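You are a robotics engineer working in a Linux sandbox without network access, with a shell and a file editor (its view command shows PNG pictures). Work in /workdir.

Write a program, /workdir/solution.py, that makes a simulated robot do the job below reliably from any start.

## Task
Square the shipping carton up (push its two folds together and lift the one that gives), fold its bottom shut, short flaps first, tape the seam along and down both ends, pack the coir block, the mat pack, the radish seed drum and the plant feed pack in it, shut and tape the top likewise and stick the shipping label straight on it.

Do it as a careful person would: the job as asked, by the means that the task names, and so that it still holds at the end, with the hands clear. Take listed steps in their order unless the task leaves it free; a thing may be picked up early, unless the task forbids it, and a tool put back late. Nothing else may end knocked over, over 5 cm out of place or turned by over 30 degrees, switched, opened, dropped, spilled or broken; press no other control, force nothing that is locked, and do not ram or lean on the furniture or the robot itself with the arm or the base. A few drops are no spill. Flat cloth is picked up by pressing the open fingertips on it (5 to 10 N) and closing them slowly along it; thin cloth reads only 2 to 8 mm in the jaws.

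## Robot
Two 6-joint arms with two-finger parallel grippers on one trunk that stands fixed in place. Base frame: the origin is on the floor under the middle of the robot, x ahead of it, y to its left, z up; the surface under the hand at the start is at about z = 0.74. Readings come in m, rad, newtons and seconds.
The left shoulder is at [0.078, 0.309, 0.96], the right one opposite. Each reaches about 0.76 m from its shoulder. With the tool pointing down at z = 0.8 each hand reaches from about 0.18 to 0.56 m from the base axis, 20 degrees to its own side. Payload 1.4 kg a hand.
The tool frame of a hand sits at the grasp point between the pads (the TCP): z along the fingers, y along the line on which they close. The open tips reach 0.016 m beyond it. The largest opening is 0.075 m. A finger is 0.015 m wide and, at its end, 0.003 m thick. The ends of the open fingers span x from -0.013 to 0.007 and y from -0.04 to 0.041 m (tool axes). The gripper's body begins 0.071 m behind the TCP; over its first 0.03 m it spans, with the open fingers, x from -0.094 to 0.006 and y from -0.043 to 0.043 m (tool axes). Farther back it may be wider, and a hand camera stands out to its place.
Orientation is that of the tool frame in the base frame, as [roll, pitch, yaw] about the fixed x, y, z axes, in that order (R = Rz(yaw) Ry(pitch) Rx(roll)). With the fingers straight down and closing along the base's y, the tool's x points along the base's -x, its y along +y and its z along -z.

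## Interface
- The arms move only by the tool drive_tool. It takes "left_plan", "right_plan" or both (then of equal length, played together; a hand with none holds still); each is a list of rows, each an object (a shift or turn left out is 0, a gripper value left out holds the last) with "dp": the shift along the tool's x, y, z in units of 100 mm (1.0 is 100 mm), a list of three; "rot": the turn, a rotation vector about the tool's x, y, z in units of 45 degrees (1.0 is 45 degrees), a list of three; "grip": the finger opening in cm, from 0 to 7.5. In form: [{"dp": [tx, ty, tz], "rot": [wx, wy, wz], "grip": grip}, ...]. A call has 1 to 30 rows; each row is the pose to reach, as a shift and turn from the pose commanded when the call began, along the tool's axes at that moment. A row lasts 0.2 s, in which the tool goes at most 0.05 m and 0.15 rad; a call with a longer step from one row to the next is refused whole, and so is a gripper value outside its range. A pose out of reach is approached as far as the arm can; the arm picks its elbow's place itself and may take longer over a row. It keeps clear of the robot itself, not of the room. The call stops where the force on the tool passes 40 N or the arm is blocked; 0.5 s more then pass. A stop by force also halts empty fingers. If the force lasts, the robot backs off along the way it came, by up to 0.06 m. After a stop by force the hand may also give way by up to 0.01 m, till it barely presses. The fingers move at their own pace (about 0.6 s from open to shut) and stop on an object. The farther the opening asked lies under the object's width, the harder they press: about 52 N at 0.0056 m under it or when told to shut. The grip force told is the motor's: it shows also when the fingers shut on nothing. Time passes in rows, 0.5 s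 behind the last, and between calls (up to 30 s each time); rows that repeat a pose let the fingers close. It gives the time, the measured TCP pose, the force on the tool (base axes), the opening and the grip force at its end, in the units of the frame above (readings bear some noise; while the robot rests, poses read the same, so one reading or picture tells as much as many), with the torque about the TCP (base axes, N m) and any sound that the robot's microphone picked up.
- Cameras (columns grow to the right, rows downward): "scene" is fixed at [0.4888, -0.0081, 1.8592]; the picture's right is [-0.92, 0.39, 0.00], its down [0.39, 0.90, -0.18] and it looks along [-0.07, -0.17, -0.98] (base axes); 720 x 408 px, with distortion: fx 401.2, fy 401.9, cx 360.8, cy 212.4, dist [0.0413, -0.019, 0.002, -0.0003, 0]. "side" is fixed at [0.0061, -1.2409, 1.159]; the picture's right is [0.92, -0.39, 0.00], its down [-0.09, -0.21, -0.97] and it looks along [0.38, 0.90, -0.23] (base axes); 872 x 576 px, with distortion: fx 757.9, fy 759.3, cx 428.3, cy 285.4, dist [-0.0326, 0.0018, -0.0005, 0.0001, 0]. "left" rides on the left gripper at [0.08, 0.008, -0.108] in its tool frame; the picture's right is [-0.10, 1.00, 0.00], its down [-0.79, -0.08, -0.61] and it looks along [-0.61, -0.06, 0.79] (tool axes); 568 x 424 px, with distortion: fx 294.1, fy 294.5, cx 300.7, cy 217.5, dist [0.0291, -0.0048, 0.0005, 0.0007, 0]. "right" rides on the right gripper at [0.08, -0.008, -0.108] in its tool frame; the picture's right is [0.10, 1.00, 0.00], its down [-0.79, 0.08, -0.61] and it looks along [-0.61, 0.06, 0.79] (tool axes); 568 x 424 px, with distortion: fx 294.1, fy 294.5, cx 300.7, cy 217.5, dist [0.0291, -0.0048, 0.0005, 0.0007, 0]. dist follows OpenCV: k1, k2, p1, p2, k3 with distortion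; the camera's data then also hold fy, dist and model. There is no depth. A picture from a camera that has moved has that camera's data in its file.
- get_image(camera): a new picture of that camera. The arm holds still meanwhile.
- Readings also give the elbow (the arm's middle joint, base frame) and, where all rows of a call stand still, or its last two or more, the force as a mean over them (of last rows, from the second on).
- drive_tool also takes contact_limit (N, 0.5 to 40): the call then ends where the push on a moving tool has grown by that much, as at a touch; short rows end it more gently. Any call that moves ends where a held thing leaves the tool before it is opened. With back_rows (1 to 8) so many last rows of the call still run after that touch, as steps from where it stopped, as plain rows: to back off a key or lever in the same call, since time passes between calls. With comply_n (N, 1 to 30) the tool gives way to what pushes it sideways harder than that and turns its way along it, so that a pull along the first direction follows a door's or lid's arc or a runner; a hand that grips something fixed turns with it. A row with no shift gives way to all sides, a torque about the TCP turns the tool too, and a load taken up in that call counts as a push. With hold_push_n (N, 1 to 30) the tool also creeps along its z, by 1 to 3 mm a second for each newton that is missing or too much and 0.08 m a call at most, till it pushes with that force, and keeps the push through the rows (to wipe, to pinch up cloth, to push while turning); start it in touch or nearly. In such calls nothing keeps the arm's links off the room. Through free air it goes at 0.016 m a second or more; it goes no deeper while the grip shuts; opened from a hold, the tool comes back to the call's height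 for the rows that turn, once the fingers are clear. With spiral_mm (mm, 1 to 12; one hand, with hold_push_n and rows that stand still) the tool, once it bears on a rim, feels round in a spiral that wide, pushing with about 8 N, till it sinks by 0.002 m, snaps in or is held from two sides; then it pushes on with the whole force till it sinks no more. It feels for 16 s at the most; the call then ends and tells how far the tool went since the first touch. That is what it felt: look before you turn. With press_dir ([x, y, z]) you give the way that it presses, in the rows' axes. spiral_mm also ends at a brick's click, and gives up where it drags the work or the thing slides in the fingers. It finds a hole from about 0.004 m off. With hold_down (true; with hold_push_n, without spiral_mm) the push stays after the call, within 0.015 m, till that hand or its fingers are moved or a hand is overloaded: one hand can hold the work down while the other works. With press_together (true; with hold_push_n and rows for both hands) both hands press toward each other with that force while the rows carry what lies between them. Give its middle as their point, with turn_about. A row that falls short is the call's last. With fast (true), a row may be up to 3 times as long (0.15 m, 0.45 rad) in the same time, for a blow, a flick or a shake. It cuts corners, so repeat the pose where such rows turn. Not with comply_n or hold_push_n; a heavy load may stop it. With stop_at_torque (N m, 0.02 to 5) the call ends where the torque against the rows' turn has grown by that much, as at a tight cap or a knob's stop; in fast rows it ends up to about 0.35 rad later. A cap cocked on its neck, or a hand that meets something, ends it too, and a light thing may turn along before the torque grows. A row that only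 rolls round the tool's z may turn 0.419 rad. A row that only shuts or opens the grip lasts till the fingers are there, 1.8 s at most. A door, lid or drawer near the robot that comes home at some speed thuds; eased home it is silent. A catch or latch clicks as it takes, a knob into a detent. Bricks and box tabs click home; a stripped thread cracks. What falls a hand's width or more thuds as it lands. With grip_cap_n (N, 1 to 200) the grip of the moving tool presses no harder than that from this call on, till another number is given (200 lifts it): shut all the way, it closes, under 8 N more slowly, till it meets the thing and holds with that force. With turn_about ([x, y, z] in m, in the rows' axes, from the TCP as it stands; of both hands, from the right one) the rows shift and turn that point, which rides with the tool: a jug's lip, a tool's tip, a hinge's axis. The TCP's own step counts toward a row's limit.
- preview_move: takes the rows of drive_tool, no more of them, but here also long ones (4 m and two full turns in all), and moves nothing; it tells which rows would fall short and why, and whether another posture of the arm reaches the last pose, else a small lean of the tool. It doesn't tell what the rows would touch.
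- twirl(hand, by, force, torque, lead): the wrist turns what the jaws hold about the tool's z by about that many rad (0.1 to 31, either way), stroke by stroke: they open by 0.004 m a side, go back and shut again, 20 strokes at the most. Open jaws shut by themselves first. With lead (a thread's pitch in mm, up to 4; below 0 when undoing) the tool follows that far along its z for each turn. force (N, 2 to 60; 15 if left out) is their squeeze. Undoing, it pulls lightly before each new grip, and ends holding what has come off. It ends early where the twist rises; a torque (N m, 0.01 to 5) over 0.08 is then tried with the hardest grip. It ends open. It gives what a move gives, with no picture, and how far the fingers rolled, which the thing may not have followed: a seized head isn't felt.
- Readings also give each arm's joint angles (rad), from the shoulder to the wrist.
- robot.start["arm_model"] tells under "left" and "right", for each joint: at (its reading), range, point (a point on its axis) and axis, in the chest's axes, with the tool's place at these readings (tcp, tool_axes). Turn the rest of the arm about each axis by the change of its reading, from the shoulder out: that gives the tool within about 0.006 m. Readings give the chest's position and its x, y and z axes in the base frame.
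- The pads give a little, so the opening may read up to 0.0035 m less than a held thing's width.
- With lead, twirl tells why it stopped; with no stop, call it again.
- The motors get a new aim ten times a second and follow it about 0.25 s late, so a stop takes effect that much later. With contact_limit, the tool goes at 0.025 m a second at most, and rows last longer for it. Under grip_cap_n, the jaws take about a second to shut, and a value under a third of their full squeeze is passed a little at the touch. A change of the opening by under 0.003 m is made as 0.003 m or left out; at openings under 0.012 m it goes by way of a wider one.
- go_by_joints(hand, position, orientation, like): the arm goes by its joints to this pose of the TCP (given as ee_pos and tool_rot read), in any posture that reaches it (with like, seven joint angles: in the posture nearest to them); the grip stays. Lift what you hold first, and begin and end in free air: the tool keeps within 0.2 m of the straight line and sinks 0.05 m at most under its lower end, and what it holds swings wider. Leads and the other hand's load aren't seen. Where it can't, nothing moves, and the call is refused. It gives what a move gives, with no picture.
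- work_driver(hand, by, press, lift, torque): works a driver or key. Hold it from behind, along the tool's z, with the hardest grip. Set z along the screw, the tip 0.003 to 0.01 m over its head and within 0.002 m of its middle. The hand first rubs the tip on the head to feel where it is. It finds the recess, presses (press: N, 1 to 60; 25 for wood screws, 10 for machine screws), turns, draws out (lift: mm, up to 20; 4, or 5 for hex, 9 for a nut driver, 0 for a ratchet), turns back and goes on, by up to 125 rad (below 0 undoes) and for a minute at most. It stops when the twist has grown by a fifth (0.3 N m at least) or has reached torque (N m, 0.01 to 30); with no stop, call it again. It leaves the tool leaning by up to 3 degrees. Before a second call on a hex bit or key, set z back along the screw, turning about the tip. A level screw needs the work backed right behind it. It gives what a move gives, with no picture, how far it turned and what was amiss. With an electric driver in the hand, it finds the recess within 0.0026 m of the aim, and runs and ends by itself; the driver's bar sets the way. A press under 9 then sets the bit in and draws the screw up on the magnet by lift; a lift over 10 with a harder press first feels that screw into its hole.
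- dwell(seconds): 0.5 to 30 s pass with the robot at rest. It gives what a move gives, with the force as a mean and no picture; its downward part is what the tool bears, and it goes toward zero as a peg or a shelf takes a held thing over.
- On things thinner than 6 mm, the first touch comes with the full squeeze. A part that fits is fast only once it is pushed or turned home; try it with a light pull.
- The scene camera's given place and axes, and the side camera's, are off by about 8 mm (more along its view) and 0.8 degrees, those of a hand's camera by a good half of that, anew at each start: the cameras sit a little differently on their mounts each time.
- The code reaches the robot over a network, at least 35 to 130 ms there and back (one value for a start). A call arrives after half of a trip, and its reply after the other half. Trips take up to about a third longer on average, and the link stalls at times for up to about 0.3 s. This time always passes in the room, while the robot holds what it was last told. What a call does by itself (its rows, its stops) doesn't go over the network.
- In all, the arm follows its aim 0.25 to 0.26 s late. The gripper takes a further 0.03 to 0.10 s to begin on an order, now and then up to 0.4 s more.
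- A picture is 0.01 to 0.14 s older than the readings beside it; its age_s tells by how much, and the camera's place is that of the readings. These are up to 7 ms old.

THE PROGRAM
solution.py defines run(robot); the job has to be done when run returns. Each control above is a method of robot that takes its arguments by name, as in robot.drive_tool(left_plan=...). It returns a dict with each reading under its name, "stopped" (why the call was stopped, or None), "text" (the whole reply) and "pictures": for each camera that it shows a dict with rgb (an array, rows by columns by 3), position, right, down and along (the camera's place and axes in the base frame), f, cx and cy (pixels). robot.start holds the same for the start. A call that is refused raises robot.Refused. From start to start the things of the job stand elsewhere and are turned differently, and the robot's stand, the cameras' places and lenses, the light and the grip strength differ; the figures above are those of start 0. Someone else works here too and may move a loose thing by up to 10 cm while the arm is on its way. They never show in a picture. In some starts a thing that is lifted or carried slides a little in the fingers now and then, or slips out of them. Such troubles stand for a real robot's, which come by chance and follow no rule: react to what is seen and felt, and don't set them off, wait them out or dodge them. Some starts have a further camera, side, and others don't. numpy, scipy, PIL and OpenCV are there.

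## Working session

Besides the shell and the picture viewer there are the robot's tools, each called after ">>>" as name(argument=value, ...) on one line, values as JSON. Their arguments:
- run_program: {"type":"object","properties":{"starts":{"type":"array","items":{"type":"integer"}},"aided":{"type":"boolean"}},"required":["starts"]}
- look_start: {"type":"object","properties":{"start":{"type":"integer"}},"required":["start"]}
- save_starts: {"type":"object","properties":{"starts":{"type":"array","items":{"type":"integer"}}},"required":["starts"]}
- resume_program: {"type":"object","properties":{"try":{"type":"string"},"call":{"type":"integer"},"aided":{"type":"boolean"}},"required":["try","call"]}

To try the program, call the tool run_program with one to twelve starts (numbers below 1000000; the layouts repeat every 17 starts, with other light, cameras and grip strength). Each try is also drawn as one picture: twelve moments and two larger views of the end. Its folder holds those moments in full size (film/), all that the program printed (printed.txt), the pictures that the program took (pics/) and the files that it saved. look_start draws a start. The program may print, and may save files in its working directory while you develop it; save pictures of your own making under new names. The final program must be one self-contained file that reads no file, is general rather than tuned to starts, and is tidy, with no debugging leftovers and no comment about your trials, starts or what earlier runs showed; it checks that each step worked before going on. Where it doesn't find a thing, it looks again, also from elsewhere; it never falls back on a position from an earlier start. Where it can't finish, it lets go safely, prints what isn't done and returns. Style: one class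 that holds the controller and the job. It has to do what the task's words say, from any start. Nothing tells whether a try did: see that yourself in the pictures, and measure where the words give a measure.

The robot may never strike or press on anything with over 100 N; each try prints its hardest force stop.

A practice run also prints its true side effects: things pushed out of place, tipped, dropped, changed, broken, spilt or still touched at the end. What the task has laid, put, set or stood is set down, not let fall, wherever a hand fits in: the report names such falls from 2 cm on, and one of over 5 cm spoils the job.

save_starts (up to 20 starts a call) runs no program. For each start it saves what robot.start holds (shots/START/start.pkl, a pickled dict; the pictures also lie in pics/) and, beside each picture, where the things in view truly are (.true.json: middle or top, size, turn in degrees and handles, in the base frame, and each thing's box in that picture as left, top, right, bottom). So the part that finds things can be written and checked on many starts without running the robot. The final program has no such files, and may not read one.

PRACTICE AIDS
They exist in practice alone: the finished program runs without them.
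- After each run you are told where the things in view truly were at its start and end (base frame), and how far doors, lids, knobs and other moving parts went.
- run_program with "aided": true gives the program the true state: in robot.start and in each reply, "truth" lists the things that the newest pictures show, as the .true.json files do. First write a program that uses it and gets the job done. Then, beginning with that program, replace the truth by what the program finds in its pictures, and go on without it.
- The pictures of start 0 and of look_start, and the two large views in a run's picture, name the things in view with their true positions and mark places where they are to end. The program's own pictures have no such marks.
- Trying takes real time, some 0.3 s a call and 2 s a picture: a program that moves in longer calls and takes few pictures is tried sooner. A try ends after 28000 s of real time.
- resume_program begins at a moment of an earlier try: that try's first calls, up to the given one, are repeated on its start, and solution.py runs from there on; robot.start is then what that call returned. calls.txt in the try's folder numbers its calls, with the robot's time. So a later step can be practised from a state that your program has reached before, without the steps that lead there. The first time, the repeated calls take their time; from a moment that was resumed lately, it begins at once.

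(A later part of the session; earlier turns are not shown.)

View /workdir/v/a.png

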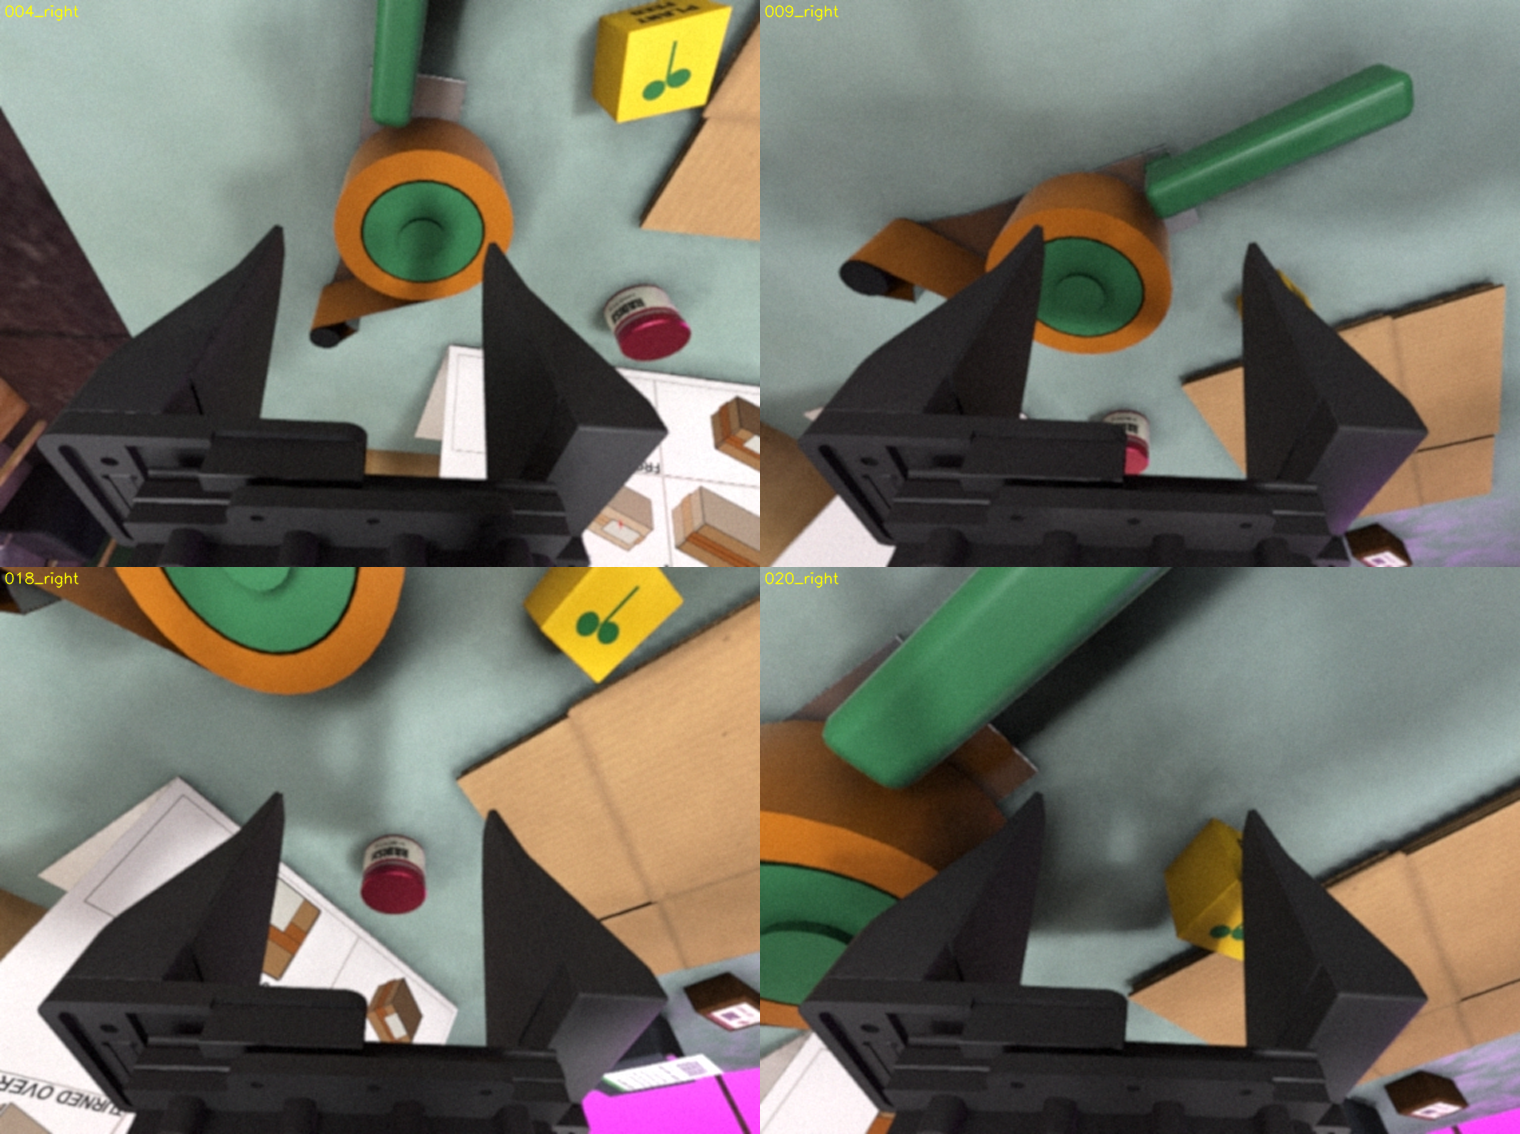

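```bash
cd /workdir; cat > base.py <<'EOF'
import numpy as np, cv2, json, pickle, time
from scipy.spatial.transform import Rotation as Rot

def rpy2R(r): return Rot.from_euler('xyz', r).as_matrix()
def R2rpy(R): return Rot.from_matrix(R).as_euler('xyz')
def rv(R): return Rot.from_matrix(R).as_rotvec()
def Rv(v): return cv2.Rodrigues(np.asarray(v,float))[0]
def A(*a): return np.array(a,float)
def unit(v):
    v=np.asarray(v,float); return v/np.linalg.norm(v)
def frame(z,y=None,x=None):
    z=unit(z)
    if y is not None:
        x=unit(np.cross(y,z)); y=np.cross(z,x)
    else:
        y=unit(np.cross(z,x)); x=np.cross(y,z)
    return np.column_stack([x,y,z])
def Rx(a):
    c,s=np.cos(a),np.sin(a); return np.array([[1,0,0],[0,c,-s],[0,s,c]])
def Ry(a):
    c,s=np.cos(a),np.sin(a); return np.array([[c,0,s],[0,1,0],[-s,0,c]])
def Rz(a):
    c,s=np.cos(a),np.sin(a); return np.array([[c,-s,0],[s,c,0],[0,0,1]])
DOWN=np.diag([-1.,1,-1])
D=np.pi/180
X,Y,Z=np.eye(3)
SG={'left':1,'right':-1}
QLO=A(-2.583,-1.535,0.035,-1.535,0.035,-2.059); QHI=A(3.019,2.059,3.054,1.535,3.106,2.059)
def links(q,h):
    sg=SG[h]; o=[]
    R=Rz(-sg*q[0]); p=A(0.06,0.3*sg,0.96)+R@[0.02,0,0]; o.append(p)
    R=R@Ry(q[1]); p=p+R@[0,0,0.264]; o.append(p)
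    R=R@Ry(q[2]); p=p+R@[-0.06,0,0.245]; o.append(p)
    R=R@Ry(q[3]); p=p+R@[0,0,0.0706]; o.append(p)
    R=R@Rx(-sg*(q[4]-np.pi/2))@Rz(-sg*q[5])
    return o,p+R@[0.044,0,0.1695],R
def fk(q,h): return links(q,h)[1:]
def ik(p,R,h):
    """joint angles and margin (rad) to the nearest limit; margin<0: out of reach"""
    sg=SG[h]
    w=np.asarray(p)-R@[0.044,0,0.1695]-A(0.06,0.3*sg,0.96)
    az=np.arctan2(w[1],w[0]); Rl=Rz(-az)@R; z=Rl[:,2]
    a6=np.arcsin(np.clip(-z[1],-1,1)); b=np.arctan2(z[0],z[2])
    if b<-0.5: b+=2*np.pi
    M=(Ry(b)@Rx(a6)).T@Rl; a7=np.arctan2(M[1,0],M[0,0])
    r=np.hypot(w[0],w[1])-0.02-0.0706*np.sin(b); zz=w[2]-0.0706*np.cos(b)
    l1=0.264; l2=np.hypot(0.245,0.06); d=np.hypot(r,zz)
    c=(d*d-l1*l1-l2*l2)/(2*l1*l2); e=np.arccos(np.clip(c,-1,1))
    q2=np.arctan2(r,zz)-np.arctan2(l2*np.sin(e),l1+l2*np.cos(e)); q3=e+np.arctan2(0.06,0.245)
    q=A(-sg*az,q2,q3,b-q2-q3,np.pi/2-sg*a6,-sg*a7)
    return q,min((q-QLO).min(),(QHI-q).min(),(l1+l2-d)*10)
LOG=None
def log(*a):
    global LOG
    if LOG is None: LOG=open('log.txt','w')
    print(*[np.round(x,4).tolist() if isinstance(x,(np.ndarray,float)) else x for x in a],file=LOG,flush=True)

class Ctl:
    def __init__(s,robot):
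        s.r=robot; s.last=robot.start; s.T={}; s.rec=[]; s.n=0
        if 'left_ee_pos' not in s.last: s.last=robot.dwell(seconds=0.5); s.n+=1
        s.tr(s.last)
        s.cmd={h:s.meas(h) for h in SG}
    def tr(s,r):
        for t in r.get('truth') or []: s.T[t['name'].replace('shipping carton ','')]=t
    def q(s,h): return np.delete(np.array(s.last[h+'_joint angles']),2)
    def meas(s,h):
        return np.array(s.last[h+'_ee_pos']), rpy2R(s.last[h+'_tool_rot'])
    def F(s,h): return np.array(s.last[h+'_ft_force'])
    def move(s,step=0.04,astep=0.14,hold=0,**kw):
        tg={h:kw.pop(h) for h in SG if h in kw}
        n=1
        for h,t in tg.items():
            p,R=s.cmd[h]
            n=max(n,int(np.ceil(np.linalg.norm(np.array(t[0])-p)/step)),int(np.ceil(np.linalg.norm(rv(R.T@t[1]))/astep)))
        paths={}
        for h,t in tg.items():
            p,R=s.cmd[h]; w=rv(R.T@t[1])
            paths[h]=[(p+(np.array(t[0])-p)*min(1,k/n),R@Rv(w*min(1,k/n)),t[2] if len(t)>2 else None) for k in range(1,n+1+hold)]
        return s.play(paths,**kw)
    def jmove(s,**tg):
        qq={h:(ik(*s.cmd[h],h)[0],ik(t[0],t[1],h)[0]) for h,t in tg.items()}
        for n in range(2,200):
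            P={h:[fk(a+(b-a)*k/n,h) for k in range(n+1)] for h,(a,b) in qq.items()}
            if all(np.linalg.norm(a[0]-b[0])<0.045 and np.linalg.norm(rv(a[1].T@b[1]))<0.14 for v in P.values() for a,b in zip(v,v[1:])): break
        return s.play({h:[(*x,tg[h][2] if len(tg[h])>2 else None) for x in v[1:]] for h,v in P.items()})
    def rel(s,h,d,g=None,**kw):
        return s.move(**{h:(s.cmd[h][0]+d,s.cmd[h][1],g)},**kw)
    def grip(s,h,g,**kw): return s.rel(h,0*X,g,hold=2,**kw)
    def state(s,hs):
        for h in hs:
            p,R=s.meas(h); l=s.last
            log(' ',s.n,l['clock'],h[0],p,'e',np.round((p-s.cmd[h][0])*1000,1),np.round(rv(R@s.cmd[h][1].T)/D,1),'F',l[h+'_ft_force'],'gap',l[h+'_finger_gap'],l[h+'_grasp_force'])
        for k,v in l.items():
            if not (k.startswith(('left_','right_','chest')) or k in('text','clock','pictures','truth') or 'joints allow' in k or v is None): log('    !',k,':',v)
    def play(s,paths,**kw):
        n=len(next(iter(paths.values())))
        for h,path in paths.items():
            for p,R,g in path:
                q,m=ik(p,R,h)
                if m<0: raise Exception(f'unreachable {h} {p} {q}')
        for a in range(0,n,30):
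            args={}
            for h,path in paths.items():
                p0,R0=s.cmd[h]; rows=[]
                for p,R,g in path[a:a+30]:
                    row={'dp':(R0.T@(p-p0)*10).tolist(),'rot':(rv(R0.T@R)/(np.pi/4)).tolist()}
                    if g is not None: row['grip']=g*100
                    rows.append(row)
                args[h+'_plan']=rows
                s.cmd[h]=(p,R)
            s.last=s.r.drive_tool(**args,**kw); s.n+=1; s.tr(s.last)
            s.rec.append((dict(s.cmd),s.last))
            s.state(paths)
            if s.last['stopped']:
                for h in paths: s.cmd[h]=s.meas(h)
                break
        return s.last
    def gbj(s,h,p,R):
        q=ik(p,R,h)[0]
        s.last=s.r.go_by_joints(hand=h,position=list(p),orientation=R2rpy(R).tolist(),like=np.insert(q,2,0).tolist()); s.n+=1
        s.cmd[h]=(np.array(p),R); s.tr(s.last); s.state([h])
    def dwell(s,t):
        s.last=s.r.dwell(seconds=t); s.n+=1; s.tr(s.last)
    def pic(s,*cs):
        for c in cs:
            r=s.r.get_image(camera=c); s.n+=1; s.tr(r)
        return r['pictures'][c]
    def save(s): pickle.dump(s.rec,open('rec.pkl','wb'))
EOF
cat > fitk2.py <<'EOF'
from base import *
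rng=np.random.default_rng(0)
for h in SG:
  for i in range(5):
    q=A(0,0.6,1.4,0,1.57,0)+rng.uniform(-1,1,6)*0.9
    print(np.abs(ik(*fk(q,h),h)[0]-q).max())
EOF
python3 fitk2.py
cat > e2.py <<'EOF'
CAMP={'left':A(0.08,0.008,-0.108),'right':A(0.08,-0.008,-0.108)}
CAMA={'left':unit([-0.61,-0.06,0.79]),'right':unit([-0.61,0.06,0.79])}
def view(h,t,R,d):
    return t-R@(CAMA[h]*d+CAMP[h]+A(0.02,0,0.015)),R
def run(robot):
    t0=time.time()
    c=Ctl(robot)
    try:
        for t in (A(0.83,-0.03,0.92),A(0.83,-0.23,0.92),A(0.77,-0.13,0.83)):
            c.jmove(right=view('right',t,Rz(0.1)@Ry(-30*D)@DOWN,0.33)); c.pic('right')
        c.jmove(right=([0.445,-0.498,0.84],DOWN,0.06))
        c.pic('right')
        c.move(right=([0.445,-0.498,0.768],DOWN)); c.pic('right')
        c.grip('right',0); c.pic('right'); log(c.T['green tape gun'])
        c.rel('right',0.08*Z); log(c.T['green tape gun']); c.pic('right','side'); log(c.T['green tape gun'])
        R=Rz(80*D)@DOWN; p=A(0.36,-0.18,0.87)
        c.jmove(right=(p,R)); c.pic('scene'); log(c.T['green tape gun'])
        t=p+Rz(80*D)@[0.21,-0.03,0]
        for R,d in ((Rz(-60*D)@Ry(30*D)@DOWN,0.2),(Rz(-60*D)@DOWN,0.2),(Rz(-90*D)@Ry(-40*D)@DOWN,0.18),(Rz(-20*D)@Ry(-30*D)@DOWN,0.18),(Rz(-130*D)@Ry(-10*D)@DOWN,0.19)):
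            try: c.jmove(left=view('left',t,R,d)); c.pic('left')
            except Exception as e: log(e)
        c.jmove(left=([0.3,0.4,0.92],DOWN))
        rng=np.random.default_rng(1)
        k=0
        while k<45:
            q=A(0,0.5,1.4,0,1.57,0)+rng.uniform(-1,1,6)*[0.8,0.9,1,1.4,1.0,1.8]
            p,R=fk(q,'right'); tip=p-0.22*R[:,0]
            q0=ik(*c.cmd['right'],'right')[0]
            ok=True
            for a in np.linspace(0.1,1,10):
                p1,R1=fk(q0+(q-q0)*a,'right'); tip=p1-0.22*R1[:,0]
                if not all(0.27<w[0]<0.62 and 0.86<w[2]<1.3 and -0.7<w[1]<0.1 for w in (p1,tip)): ok=False
            if not ok or R[2,2]>0.3: continue
            c.jmove(right=(p,R)); k+=1; log(c.T['green tape gun'])
    finally:
        c.save(); log('real',time.time()-t0)
EOF
cat base.py e2.py > solution.py
```

```text
9.992007221626409e-16
4.440892098500626e-16
8.881784197001252e-16
3.4416913763379853e-15
4.440892098500626e-16
3.3306690738754696e-16
4.996003610813204e-16
6.661338147750939e-16
4.440892098500626e-16
7.771561172376096e-16
```

>>> run_program(starts=[0], aided=true)

```text
start 0: the program crashed; ended at 0 s after 0 calls; force stops 0; side effects: none; picture: runs/003_start0/film.png
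truly, at the start (base frame, m): shipping carton middle [0.417, -0.068, 0.741], turned -89.0 degrees; coir block middle [0.435, 0.126, 0.756], turned -72.0 degrees; shipping carton inside top [0.373, -0.069, 0.818], turned -89.0 degrees; mat pack middle [0.63, 0.001, 0.754], turned -98.0 degrees; radish seed drum middle [0.63, -0.273, 0.762], turned -25.0 degrees; plant feed pack middle [0.45, -0.371, 0.761], turned -70.0 degrees; shipping label middle [0.535, 0.134, 0.815], turned -81.0 degrees; shipping carton right bottom flap middle [0.337, -0.25, 0.744], turned to -0.0 degrees (shut 90.0, open 0.0); green tape gun middle [0.514, -0.481, 0.769], turned 0.0 degrees; shipping carton back bottom flap middle [0.332, -0.22, 0.75], turned to 0.0 degrees (shut 90.0, open 0.0); shipping carton right wall middle [0.422, -0.248, 0.744], turned to 2.0 degrees (shut 90.0, open 0.0); shipping carton back wall middle [0.421, -0.218, 0.75], turned to 178.0 degrees (shut 90.0, open 0.0); label feeder middle [0.561, 0.138, 0.777], turned -81.0 degrees; shipping carton right top flap middle [0.507, -0.246, 0.744], turned to -0.0 degrees (shut 90.0, open 0.0)
truly, at the end (base frame, m): shipping carton middle [0.417, -0.068, 0.741], turned -89.0 degrees; coir block middle [0.435, 0.126, 0.756], turned -72.0 degrees; shipping carton inside top [0.373, -0.069, 0.818], turned -89.0 degrees; mat pack middle [0.63, 0.001, 0.754], turned -98.0 degrees; radish seed drum middle [0.63, -0.273, 0.762], turned -25.0 degrees; plant feed pack middle [0.45, -0.371, 0.761], turned -70.0 degrees; shipping label middle [0.535, 0.134, 0.815], turned -81.0 degrees; shipping carton right bottom flap middle [0.337, -0.25, 0.744], turned to -0.0 degrees (shut 90.0, open 0.0); green tape gun middle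 [0.514, -0.481, 0.769], turned 0.0 degrees; shipping carton back bottom flap middle [0.332, -0.22, 0.75], turned to 0.0 degrees (shut 90.0, open 0.0); shipping carton right wall middle [0.422, -0.248, 0.744], turned to 2.0 degrees (shut 90.0, open 0.0); shipping carton back wall middle [0.421, -0.218, 0.75], turned to 178.0 degrees (shut 90.0, open 0.0); label feeder middle [0.561, 0.138, 0.777], turned -81.0 degrees; shipping carton right top flap middle [0.507, -0.246, 0.744], turned to -0.0 degrees (shut 90.0, open 0.0)
truly, parts that move: shipping carton right bottom flap turns from 90 (shut) to 0 (open) degrees: -0 at the start, -0 to -0 on the way, -0 at the end; shipping carton back bottom flap turns from 90 (shut) to 0 (open) degrees: 0 at the start, 0 to 0 on the way, 0 at the end; shipping carton right wall turns from 90 (shut) to 0 (open) degrees: 2 at the start, 2 to 2 on the way, 2 at the end; shipping carton back wall turns from 90 (shut) to 0 (open) degrees: 178 at the start, 178 to 178 on the way, 178 at the end; shipping carton right top flap turns from 90 (shut) to 0 (open) degrees: -0 at the start, -0 to -0 on the way, -0 at the end
Traceback (most recent call last):
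  File "solution.py", line 139, in run
    c.jmove(right=view('right',t,Rz(0.1)@Ry(-30*D)@DOWN,0.33)); c.pic('right')
    ~~~~~~~^^^^^^^^^^^^^^^^^^^^^^^^^^^^^^^^^^^^^^^^^^^^^^^^^^^
  File "solution.py", line 86, in jmove
    return s.play({h:[(*x,tg[h][2] if len(tg[h])>2 else None) for x in v[1:]] for h,v in P.items()})
           ~~~~~~^^^^^^^^^^^^^^^^^^^^^^^^^^^^^^^^^^^^^^^^^^^^^^^^^^^^^^^^^^^^^^^^^^^^^^^^^^^^^^^^^^^
  File "solution.py", line 101, in play
    if m<0: raise Exception(f'unreachable {h} {p} {q}')
            ^^^^^^^^^^^^^^^^^^^^^^^^^^^^^^^^^^^^^^^^^^^
Exception: unreachable right [ 0.57735768 -0.09433134  0.9676115 ] [0.40341629 1.09112554 0.24017101 1.30670258 1.72074875 0.26477239]
```

```bash
cd /workdir; cat > dry.py <<'EOF'
#!/usr/bin/env python3
"""dry.py [start] : runs solution.py on a purely kinematic stand-in"""
import sys,os,runpy
sys.path.insert(0,'/workdir')
from base import *
class Fake:
    class Refused(Exception): pass
    def __init__(s,n):
        s.start=pickle.load(open(f'/workdir/shots/{n}/start.pkl','rb'))
        s.start['truth']=json.load(open(f'/workdir/shots/{n}/pics/000_scene.true.json'))['things']
        s.st=dict(s.start); s.calls=0
    def setp(s,h,p,R):
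        s.st[h+'_ee_pos']=list(p); s.st[h+'_tool_rot']=list(R2rpy(R)); s.st[h+'_joint angles']=list(np.insert(ik(p,R,h)[0],2,0))
    def drive_tool(s,left_plan=None,right_plan=None,**kw):
        s.calls+=1
        for h,pl in (('left',left_plan),('right',right_plan)):
            if not pl: continue
            p=np.array(s.st[h+'_ee_pos']); R=rpy2R(s.st[h+'_tool_rot']); a=np.zeros(3); B=np.eye(3)
            for r in pl:
                a1=np.array(r.get('dp',[0,0,0]))/10; B1=Rv(np.array(r.get('rot',[0,0,0]))*np.pi/4)
                k=3 if kw.get('fast') else 1
                if np.linalg.norm(a1-a)>0.05*k or np.linalg.norm(rv(B.T@B1))>0.15*k: raise s.Refused('step')
                a,B=a1,B1
                if 'grip' in r: s.st[h+'_finger_gap']=r['grip']/100
            s.setp(h,p+R@a,R@B)
        s.st['clock']=round(s.st['clock']+0.5+0.2*len(left_plan or right_plan),1)
        return dict(s.st)
    def go_by_joints(s,hand,position,orientation,like=None):
        s.setp(hand,np.array(position),rpy2R(orientation)); return dict(s.st)
    def dwell(s,seconds): return dict(s.st)
    def get_image(s,camera): return {'pictures':s.start['pictures'],'stopped':None}
os.makedirs('/tmp/dry',exist_ok=True); os.chdir('/tmp/dry')
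f=Fake(int(sys.argv[1]) if len(sys.argv)>1 else 0)
runpy.run_path('/workdir/solution.py')['run'](f); print('dry ok',f.calls,f.st['clock'])
EOF
chmod +x dry.py; sed -i 's/Rz(0.1)@Ry(-30\*D)@DOWN,0.33/Rz(0.1)@Ry(-30*D)@DOWN,0.39/' e2.py; cat base.py e2.py > solution.py; ./dry.py; grep unreach /tmp/dry/log.txt
```

```text
dry ok 57 164.5
unreachable left [0.38972742 0.31640319 0.96148675] [ 0.02917479  0.59433661  1.18720562  1.57394465  1.63168486 -0.36557721]
unreachable left [0.4416341  0.12179527 0.94846956] [ 0.47681416  0.83262029  0.77568592  1.53689982  1.57050004 -0.39357146]
```

```bash
cd /workdir; sed -i 's/(Rz(-60\*D)@Ry(30\*D)@DOWN,0.2),(Rz(-60\*D)@DOWN,0.2)/(Rz(-60*D)@Ry(-10*D)@DOWN,0.19),(Rz(-60*D)@Ry(-50*D)@DOWN,0.18)/; s/p=A(0.36,-0.18,0.87)/p=A(0.30,-0.16,0.84)/' e2.py; cat base.py e2.py > solution.py; ./dry.py; grep unreach /tmp/dry/log.txt
```

```text
dry ok 59 167.3
```

>>> run_program(starts=[0], aided=true)

```text
start 0: the program ran to its end; ended at 173 s after 73 calls; force stops 0; side effects: order gun is still touched; picture: runs/004_start0/film.png
truly, at the start (base frame, m): shipping carton middle [0.417, -0.068, 0.741], turned -89.0 degrees; coir block middle [0.435, 0.126, 0.756], turned -72.0 degrees; shipping carton inside top [0.373, -0.069, 0.818], turned -89.0 degrees; mat pack middle [0.63, 0.001, 0.754], turned -98.0 degrees; radish seed drum middle [0.63, -0.273, 0.762], turned -25.0 degrees; plant feed pack middle [0.45, -0.371, 0.761], turned -70.0 degrees; shipping label middle [0.535, 0.134, 0.815], turned -81.0 degrees; shipping carton right bottom flap middle [0.337, -0.25, 0.744], turned to -0.0 degrees (shut 90.0, open 0.0); green tape gun middle [0.514, -0.481, 0.769], turned 0.0 degrees; shipping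 carton back bottom flap middle [0.332, -0.22, 0.75], turned to 0.0 degrees (shut 90.0, open 0.0); shipping carton right wall middle [0.422, -0.248, 0.744], turned to 2.0 degrees (shut 90.0, open 0.0); shipping carton back wall middle [0.421, -0.218, 0.75], turned to 178.0 degrees (shut 90.0, open 0.0); label feeder middle [0.561, 0.138, 0.777], turned -81.0 degrees; shipping carton right top flap middle [0.507, -0.246, 0.744], turned to -0.0 degrees (shut 90.0, open 0.0)
truly, at the end (base frame, m): shipping carton middle [0.417, -0.068, 0.741], turned -89.0 degrees; coir block middle [0.435, 0.126, 0.756], turned -72.0 degrees; shipping carton inside top [0.373, -0.069, 0.818], turned -89.0 degrees; mat pack middle [0.63, 0.001, 0.754], turned -98.0 degrees; radish seed drum middle [0.629, -0.188, 0.762], turned -65.0 degrees; plant feed pack middle [0.45, -0.371, 0.761], turned -70.0 degrees; shipping label middle [0.535, 0.134, 0.815], turned -81.0 degrees; green tape gun middle [0.509, -0.419, 1.1], turned -106.0 degrees; shipping carton back top flap middle [0.51, -0.216, 0.75], turned to 0.0 degrees (shut 90.0, open 0.0); shipping carton right wall middle [0.422, -0.248, 0.744], turned to 2.0 degrees (shut 90.0, open 0.0); shipping carton back wall middle [0.421, -0.218, 0.75], turned to 178.0 degrees (shut 90.0, open 0.0); label feeder middle [0.561, 0.138, 0.777], turned -81.0 degrees; shipping carton right bottom flap middle [0.337, -0.25, 0.744], turned to -0.0 degrees (shut 90.0, open 0.0); shipping carton back bottom flap middle [0.332, -0.22, 0.75], turned to 0.0 degrees (shut 90.0, open 0.0); leaflet middle [0.811, -0.212, 0.872], turned -92.0 degrees; shipping carton front top flap middle [0.506, -0.066, 0.741], turned to 0.0 degrees (shut 90.0, open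 0.0)
truly, parts that move: shipping carton right bottom flap turns from 90 (shut) to 0 (open) degrees: -0 at the start, -0 to -0 on the way, -0 at the end; shipping carton back bottom flap turns from 90 (shut) to 0 (open) degrees: 0 at the start, 0 to 0 on the way, 0 at the end; shipping carton right wall turns from 90 (shut) to 0 (open) degrees: 2 at the start, 2 to 2 on the way, 2 at the end; shipping carton back wall turns from 90 (shut) to 0 (open) degrees: 178 at the start, 178 to 178 on the way, 178 at the end; shipping carton right top flap turns from 90 (shut) to 0 (open) degrees: -0 at the start, -0 to -0 on the way, -0 at the end; shipping carton left top flap turns from 90 (shut) to 0 (open) degrees: 0 at the start, 0 to 0 on the way, 0 at the end; shipping carton front top flap turns from 90 (shut) to 0 (open) degrees: 0 at the start, 0 to 0 on the way, 0 at the end; shipping carton back top flap turns from 90 (shut) to 0 (open) degrees: 0 at the start, 0 to 0 on the way, 0 at the end
```

```bash
cd /workdir; cut -c1-230 runs/004_start0/log.txt | head -42; tail -1 runs/004_start0/log.txt; ls runs/004_start0/pics/*.png | xargs -n1 basename | tr '\n' ' '
```

```text
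  1 3.6 r [0.5441, -0.095, 1.0088] e [-10.1, -3.6, 6.6] [-0.1, 1.4, 1.9] F [-6.7, -2.9, -1.6] gap 0.075 0.1
  3 5.2 r [0.5868, -0.2718, 1.0017] e [1.1, -2.7, -21.8] [-0.8, 2.4, -2.3] F [-1.0, -1.0, -2.7] gap 0.075 0.0
  5 6.6 r [0.5321, -0.1718, 0.9208] e [-13.6, -3.8, -26.5] [-1.0, 6.3, 1.5] F [11.3, 2.5, -0.5] gap 0.075 0.0
  7 9.0 r [0.4468, -0.5012, 0.8439] e [1.8, -3.2, 3.9] [-1.8, -1.1, -1.6] F [-11.3, 5.0, -1.3] gap 0.0601 0.0
  9 10.0 r [0.4384, -0.4975, 0.7779] e [-6.6, 0.5, 9.9] [-0.2, 1.2, -0.8] F [-0.3, -0.3, 2.1] gap 0.0601 0.0
  11 11.6 r [0.4434, -0.4991, 0.7768] e [-1.6, -1.1, 8.8] [-0.5, 0.1, -0.5] F [0.2, -0.5, 4.4] gap 0.022 51.7
{'name': 'green tape gun', 'centre': [0.515, -0.484, 0.769], 'size': [0.307, 0.125, 0.058], 'yaw': 2.0, 'tilt': 0, 'foot_top_z': [0.739, 0.798], 'handles': [[0.422, -0.504, 0.769]]}
  13 12.6 r [0.431, -0.4929, 0.8116] e [-14.0, 5.1, -36.4] [1.3, 3.9, -0.5] F [-0.4, 0.2, -7.6] gap 0.0217 51.8
{'name': 'green tape gun', 'centre': [0.501, -0.478, 0.796], 'size': [0.307, 0.125, 0.058], 'yaw': 1.0, 'tilt': 4, 'foot_top_z': [0.755, 0.838], 'handles': [[0.408, -0.497, 0.803]]}
{'name': 'green tape gun', 'centre': [0.501, -0.478, 0.8], 'size': [0.307, 0.125, 0.058], 'yaw': 1.0, 'tilt': 4, 'foot_top_z': [0.759, 0.841], 'handles': [[0.409, -0.497, 0.806]]}
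  16 15.6 r [0.2905, -0.1672, 0.8273] e [-9.5, -7.2, -12.7] [-3.0, 3.4, -1.0] F [5.9, 4.5, -5.1] gap 0.0217 51.5
{'name': 'green tape gun', 'centre': [0.285, -0.088, 0.813], 'size': [0.307, 0.125, 0.058], 'yaw': 81.0, 'tilt': 5, 'foot_top_z': [0.77, 0.856], 'handles': [[0.287, -0.183, 0.821]]}
  18 18.4 l [0.3503, 0.073, 0.8961] e [-5.9, 7.5, 2.6] [1.2, 0.2, -0.5] F [-6.6, 5.0, -1.0] gap 0.075 0.0
  20 20.2 l [0.3386, 0.087, 0.8509] e [-7.8, 5.9, -13.2] [3.2, 3.4, 0.6] F [4.7, -4.2, -1.8] gap 0.075 0.0
  22 21.8 l [0.372, 0.079, 0.8746] e [3.2, -1.8, 3.2] [-0.2, -1.7, 2.0] F [-7.7, 1.2, -0.5] gap 0.075 0.2
  24 24.4 l [0.3348, 0.0567, 0.871] e [-1.1, 1.1, -6.7] [1.2, 1.9, -2.7] F [6.3, -4.3, -0.8] gap 0.075 0.1
  26 28.1 l [0.3844, 0.0605, 0.8972] e [-0.7, 1.5, 3.7] [0.1, -1.3, 1.0] F [-8.4, 4.7, -1.6] gap 0.075 0.0
  28 32.1 l [0.3002, 0.3961, 0.9158] e [0.2, -3.9, -4.2] [-1.4, 1.1, -2.1] F [7.3, 1.8, 0.8] gap 0.075 0.0
  29 37.1 r [0.4517, -0.274, 1.1089] e [-6.6, 10.8, -45.2] [0.2, 8.2, 2.9] F [0.2, 0.4, -9.2] gap 0.0217 52.2
{'name': 'green tape gun', 'centre': [0.465, -0.342, 1.137], 'size': [0.307, 0.125, 0.058], 'yaw': -88.0, 'tilt': 47, 'foot_top_z': [1.046, 1.228], 'handles': [[0.45, -0.252, 1.108]]}
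  30 38.9 r [0.4811, -0.2063, 0.9479] e [-28.2, -5.2, -33.2] [0.1, 10.1, -2.3] F [-1.2, -1.4, -2.4] gap 0.0217 51.8
{'name': 'green tape gun', 'centre': [0.528, -0.248, 0.992], 'size': [0.307, 0.125, 0.058], 'yaw': -54.0, 'tilt': 46, 'foot_top_z': [0.87, 1.113], 'handles': [[0.47, -0.192, 0.942]]}
  31 41.2 r [0.5322, -0.4692, 1.2283] e [-2.7, -0.8, -20.0] [0.6, 4.1, -0.8] F [-9.1, 4.8, -13.0] gap 0.0217 52.3
{'name': 'green tape gun', 'centre': [0.512, -0.549, 1.23], 'size': [0.307, 0.125, 0.058], 'yaw': -110.0, 'tilt': 58, 'foot_top_z': [1.129, 1.331], 'handles': [[0.535, -0.457, 1.237]]}
  32 45.3 r [0.3653, -0.0906, 0.9048] e [-19.7, -8.1, -33.1] [-4.0, 8.4, 1.2] F [6.2, 6.3, -3.9] gap 0.0217 52.2
{'name': 'green tape gun', 'centre': [0.418, -0.055, 0.947], 'size': [0.307, 0.125, 0.058], 'yaw': 16.0, 'tilt': 41, 'foot_top_z': [0.817, 1.077], 'handles': [[0.35, -0.091, 0.891]]}
  33 49.6 r [0.4659, -0.4871, 1.1407] e [1.6, -5.8, -63.1] [8.1, 10.0, -1.8] F [1.0, -0.7, -6.9] gap 0.0217 51.9
{'name': 'green tape gun', 'centre': [0.459, -0.566, 1.133], 'size': [0.307, 0.125, 0.058], 'yaw': -97.0, 'tilt': 70, 'foot_top_z': [1.015, 1.251], 'handles': [[0.464, -0.473, 1.151]]}
  34 55.2 r [0.4696, -0.4858, 1.0073] e [-11.9, -2.9, -12.4] [0.6, 2.5, -2.5] F [-9.9, 4.2, -8.8] gap 0.0217 52.1
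{'name': 'green tape gun', 'centre': [0.47, -0.416, 1.014], 'size': [0.307, 0.125, 0.058], 'yaw': 78.0, 'tilt': 29, 'foot_top_z': [0.93, 1.098], 'handles': [[0.466, -0.51, 1.002]]}
  35 56.5 r [0.4528, -0.5808, 1.1004] e [-1.6, 1.4, -32.4] [1.6, 5.4, 1.6] F [-0.7, 0.8, -7.7] gap 0.0217 51.6
{'name': 'green tape gun', 'centre': [0.478, -0.517, 1.097], 'size': [0.307, 0.125, 0.058], 'yaw': 60.0, 'tilt': 38, 'foot_top_z': [1.022, 1.171], 'handles': [[0.443, -0.606, 1.099]]}
  36 59.3 r [0.3242, -0.2626, 1.013] e [-15.9, 0.8, -21.6] [-2.1, 10.3, 4.4] F [4.2, 3.2, 0.5] gap 0.0217 51.9
{'name': 'green tape gun', 'centre': [0.385, -0.245, 1.052], 'size': [0.307, 0.125, 0.058], 'yaw': 1.0, 'tilt': 46, 'foot_top_z': [0.914, 1.191], 'handles': [[0.308, -0.263, 0.999]]}
  37 62.3 r [0.5492, -0.5276, 1.0519] e [-23.4, 5.5, -49.9] [3.9, 10.1, -2.2] F [-9.2, 4.5, -7.9] gap 0.0217 52.4
{'name': 'green tape gun', 'centre': [0.574, -0.583, 1.104], 'size': [0.307, 0.125, 0.058], 'yaw': -73.0, 'tilt': 53, 'foot_top_z': [0.965, 1.244], 'handles': [[0.542, -0.519, 1.041]]}
  38 65.6 r [0.2889, -0.3577, 1.0212] e [-2.3, -12.3, -8.0] [-2.3, 3.5, -3.1] F [2.8, -2.3, -0.4] gap 0.0217 51.9
{'name': 'green tape gun', 'centre': [0.318, -0.3, 1.051], 'size': [0.307, 0.125, 0.058], 'yaw': 51.0, 'tilt': 29, 'foot_top_z': [0.946, 1.155], 'handles': [[0.278, -0.376, 1.009]]}
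  39 69.0 r [0.4724, -0.3768, 0.9171] e [-21.7, 4.9, -28.6] [2.2, 8.2, 0.5] F [-0.1, -1.5, 0.9] gap 0.0217 51.8
{'name': 'green tape gun', 'centre': [0.506, -0.43, 0.964], 'size': [0.307, 0.125, 0.058], 'yaw': -65.0, 'tilt': 58, 'foot_top_z': [0.838, 1.09], 'handles': [[0.463, -0.363, 0.912]]}
  40 73.3 r [0.3264, -0.4473, 1.0057] e [-2.8, 5.5, -24.1] [3.0, 2.0, -1.5] F [-2.3, -1.3, -7.2] gap 0.0217 52.2
{'name': 'green tape gun', 'centre': [0.373, -0.406, 0.966], 'size': [0.307, 0.125, 0.058], 'yaw': 30.0, 'tilt': 34, 'foot_top_z': [0.861, 1.072], 'handles': [[0.308, -0.462, 1.007]]}
real 231.9126
000_left.png 000_right.png 000_scene.png 000_side.png 002_right.png 005_right.png 007_right.png 009_right.png 011_right.png 014_right.png 016_right.png 017_side.png 019_scene.png 021_left.png 023_left.png 026_left.png 028_left.png 031_left.png 
```

```bash
cd /workdir; P=runs/004_start0/pics; ./mont.py v/a.png 3 520 $P/021_left.png:100,0,500,330 $P/023_left.png:100,0,500,330 $P/026_left.png:100,0,500,330 $P/028_left.png:100,0,500,330 $P/031_left.png:100,0,500,330 $P/016_right.png; python3 -c "
import cv2,numpy as np
ims=[cv2.resize(cv2.imread('$P/%s_right.png'%n)[::-1,::-1][90:,60:520],None,fx=1.7,fy=1.7,interpolation=cv2.INTER_CUBIC) for n in ('002','005')]
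cv2.imwrite('v/b.png',np.hstack(ims))"
```

```text
(no output)
```

View /workdir/v/a.png

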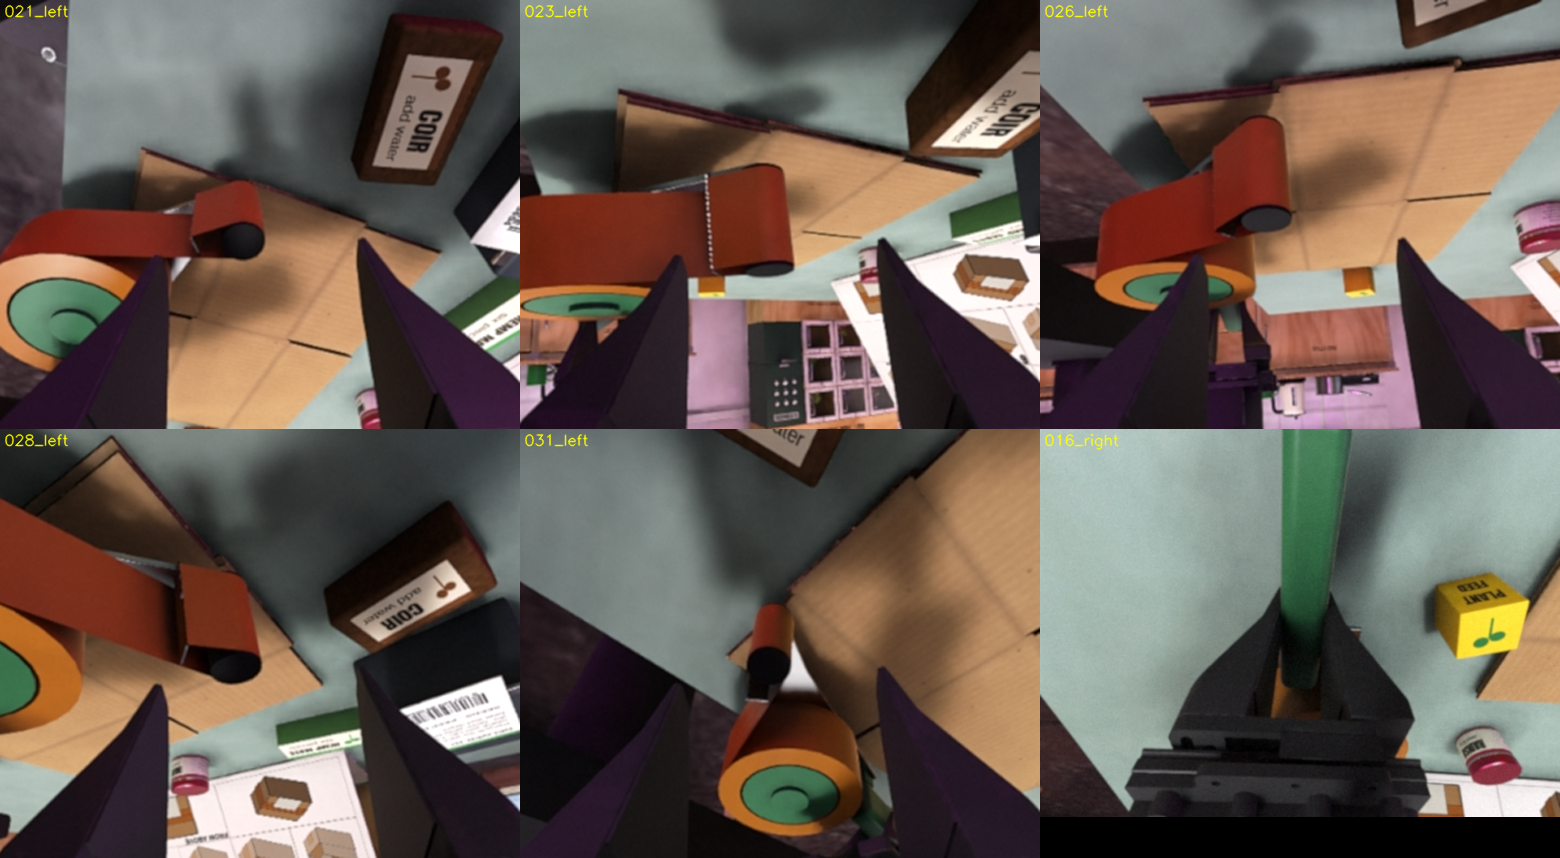

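View /workdir/v/b.png

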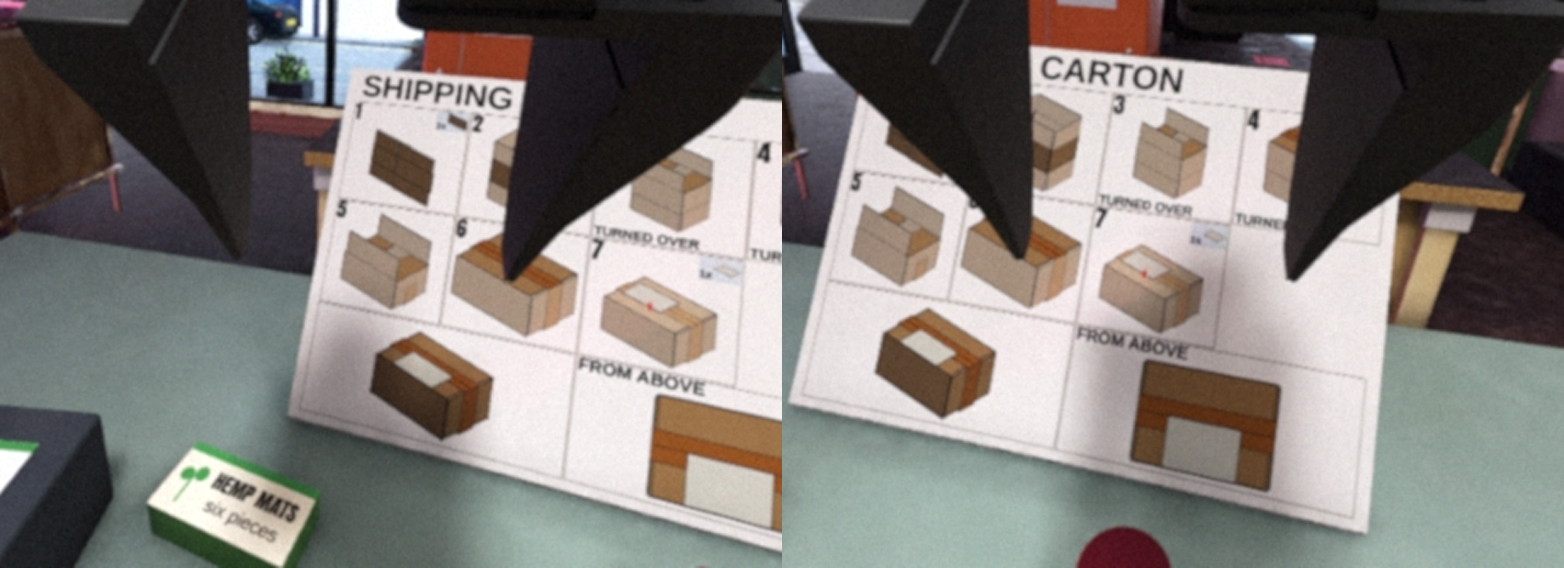

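```bash
cd /workdir; cat > an1.py <<'EOF'
from base import *
from scipy.optimize import least_squares
np.set_printoptions(precision=2,suppress=True,linewidth=200)
rec=pickle.load(open('runs/004_start0/rec.pkl','rb'))
def jac(q,h):
    p,R=fk(q,h); J=np.zeros((6,6))
    for i in range(6):
        p1,R1=fk(q+1e-5*np.eye(6)[i],h); J[:3,i]=(p1-p)/1e-5; J[3:,i]=rv(R1@R.T)/1e-5
    return J
for h in ('left','right'):
  prev=None; E=[];T=[]
  for k,(cmd,l) in enumerate(rec):
    qc=ik(*cmd[h],h)[0]; q=np.delete(l[h+'_joint angles'],2)
    if prev is not None and np.abs(qc-prev).max()>1e-3 or k==0:
        tau=jac(q,h).T@np.r_[l[h+'_ft_force'],l[h+'_wrist_torque']]
        if k<22: print(h[0],k,'dq',(qc-prev) if k else '','err deg',(q-qc)/D,'tau',tau)
        E.append(q-qc);T.append(tau)
    prev=qc
  E=np.array(E);T=np.array(T)
  for i in range(6):
    a=np.polyfit(E[:,i],T[:,i],1); print(i,a,np.std(np.polyval(a,E[:,i])-T[:,i]))
EOF
python3 an1.py
```

```text
l 0 dq  err deg [ 0.02 -0.02  0.03  0.04 -0.    0.04] tau [-0.08 -0.15 -0.07  0.1   0.05  0.02]
l 8 dq [ 1.12  0.33 -0.21 -0.3  -0.06  0.07] err deg [ 0.06 -1.25  1.3   1.02  0.75 -0.5 ] tau [0.17 1.   2.88 2.13 0.08 0.01]
l 9 dq [-0.18 -0.41  0.89 -1.12 -0.34 -0.01] err deg [ 0.85  1.41 -1.01  4.05  1.78  0.16] tau [ 0.11  0.02 -1.63 -0.93  0.11 -0.04]
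l 10 dq [-0.07  0.24 -0.49  0.7  -0.22 -0.66] err deg [ 0.9  -1.64  1.64 -3.37  1.61  2.98] tau [ 1.24  0.75  2.62  1.63 -0.42  0.35]
l 11 dq [ 0.34 -0.11  0.08 -0.11  0.83  1.4 ] err deg [-0.67  1.59 -0.86  0.92 -1.9  -2.8 ] tau [-0.28 -0.24 -2.23 -1.56  0.07  0.01]
l 12 dq [-0.11  0.37 -0.63  0.75 -0.38 -1.97] err deg [ 0.38 -1.48  1.51 -1.3   0.9   1.49] tau [ 0.42  1.11  3.08  2.23 -0.19  0.47]
l 13 dq [-1.01 -0.41  0.46 -0.06  0.17  1.26] err deg [ 0.49  1.29 -0.3   0.52 -0.91 -1.63] tau [ 0.33 -0.41 -2.33 -1.65 -0.17 -0.15]
0 [37.66  0.08] 0.3077653144852011
1 [-22.53   0.29] 0.2604707511929529
2 [119.73  -0.36] 0.6645545417341867
3 [-23.57   0.39] 1.3296576637316784
4 [-2.18 -0.05] 0.17556802775944072
5 [5.23 0.1 ] 0.13347648876269558
r 0 dq  err deg [-0.31 -3.89  5.66 -0.59 -1.56 -1.66] tau [ 0.09  0.62  1.4   1.98 -0.04 -0.22]
r 1 dq [-0.37 -0.05  0.    0.02 -0.18 -0.33] err deg [ 0.07 -1.27  7.32 -3.62  1.71  1.73] tau [-0.6   1.27  0.86  0.39  0.18  0.06]
r 2 dq [ 0.23 -0.36  0.96 -0.6   0.11  0.2 ] err deg [-0.47  3.13 -0.85  3.95 -1.58 -1.45] tau [-0.14 -0.02 -2.51 -2.53  0.03 -0.07]
r 3 dq [-0.71  0.28 -0.09  0.33 -0.09 -0.59] err deg [-0.03 -1.19  1.18 -1.57  1.21  1.57] tau [-0.47  1.9   3.75  2.86  0.06  0.33]
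r 4 dq [ 0.    0.1   0.11 -0.21  0.    0.  ] err deg [-0.15 -1.27  0.27  2.1   0.7   0.65] tau [-0.24 -0.71 -0.23  0.25  0.19  0.06]
r 6 dq [ 0.   -0.11 -0.13  0.24  0.    0.  ] err deg [-0.03  2.98  3.68 -2.57  0.53  0.6 ] tau [-0.01  3.27  1.73 -0.14  0.02  0.02]
r 7 dq [ 1.07 -0.6   0.99 -0.4   0.   -0.33] err deg [-0.02  3.43 -0.39  1.56  0.3   1.2 ] tau [ 0.18  0.64 -1.66 -1.64  0.09 -0.14]
r 14 dq [-0.61 -0.48 -0.44  0.    0.23  2.26] err deg [ 0.7   2.37  2.75  2.94 -1.89 -1.16] tau [ 0.27  3.45  3.76  1.5  -0.35 -0.09]
r 15 dq [ 0.12  0.26  0.43 -0.75 -0.2  -0.59] err deg [-0.04  0.39  0.64  8.96  0.7   2.7 ] tau [-0.61  1.44  1.76  1.07  0.13  0.14]
r 16 dq [-0.65  0.24 -1.22  0.93 -0.24  0.8 ] err deg [ 0.43  0.43  0.7   2.78  1.77 -0.62] tau [ 0.71  3.41  4.93  3.77 -0.17 -0.5 ]
r 17 dq [ 1.3  -0.23  1.23 -0.66  0.83 -1.24] err deg [-0.43  3.27 -0.29  6.02 -3.5   0.51] tau [ 0.66  1.3  -1.14 -1.16 -0.8   0.14]
r 18 dq [-1.54 -0.14 -0.35 -0.1  -1.29  1.16] err deg [0.45 2.97 2.67 7.07 2.46 0.27] tau [-0.17  3.36  3.06  1.32  0.57  0.14]
r 19 dq [ 0.29  0.41 -0.42  0.88  0.32 -3.35] err deg [-0.31 -0.54  2.49 -0.21  1.36  1.99] tau [-0.15  2.98  4.89  2.96  0.46  0.43]
r 20 dq [-0.13 -0.05 -0.25 -0.03  0.2   0.22] err deg [ 0.2   2.11  1.7   1.92  0.43 -2.08] tau [ 0.24  3.24  2.83  1.11  0.08 -0.1 ]
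r 21 dq [ 1.12 -0.6   0.98 -0.17  1.01  2.1 ] err deg [-0.86  2.06  0.05  4.6  -5.33 -4.63] tau [ 0.78  0.68 -0.69 -0.6  -0.45 -0.18]
0 [13.21 -0.18] 0.5385868652309401
1 [1.87 1.74] 1.2291445849390155
2 [49.31  0.57] 1.7644334591616546
3 [1.35 0.75] 1.5610110201987473
4 [6.34 0.01] 0.3308342757593112
5 [ 2.76 -0.03] 0.23260538864568833
```

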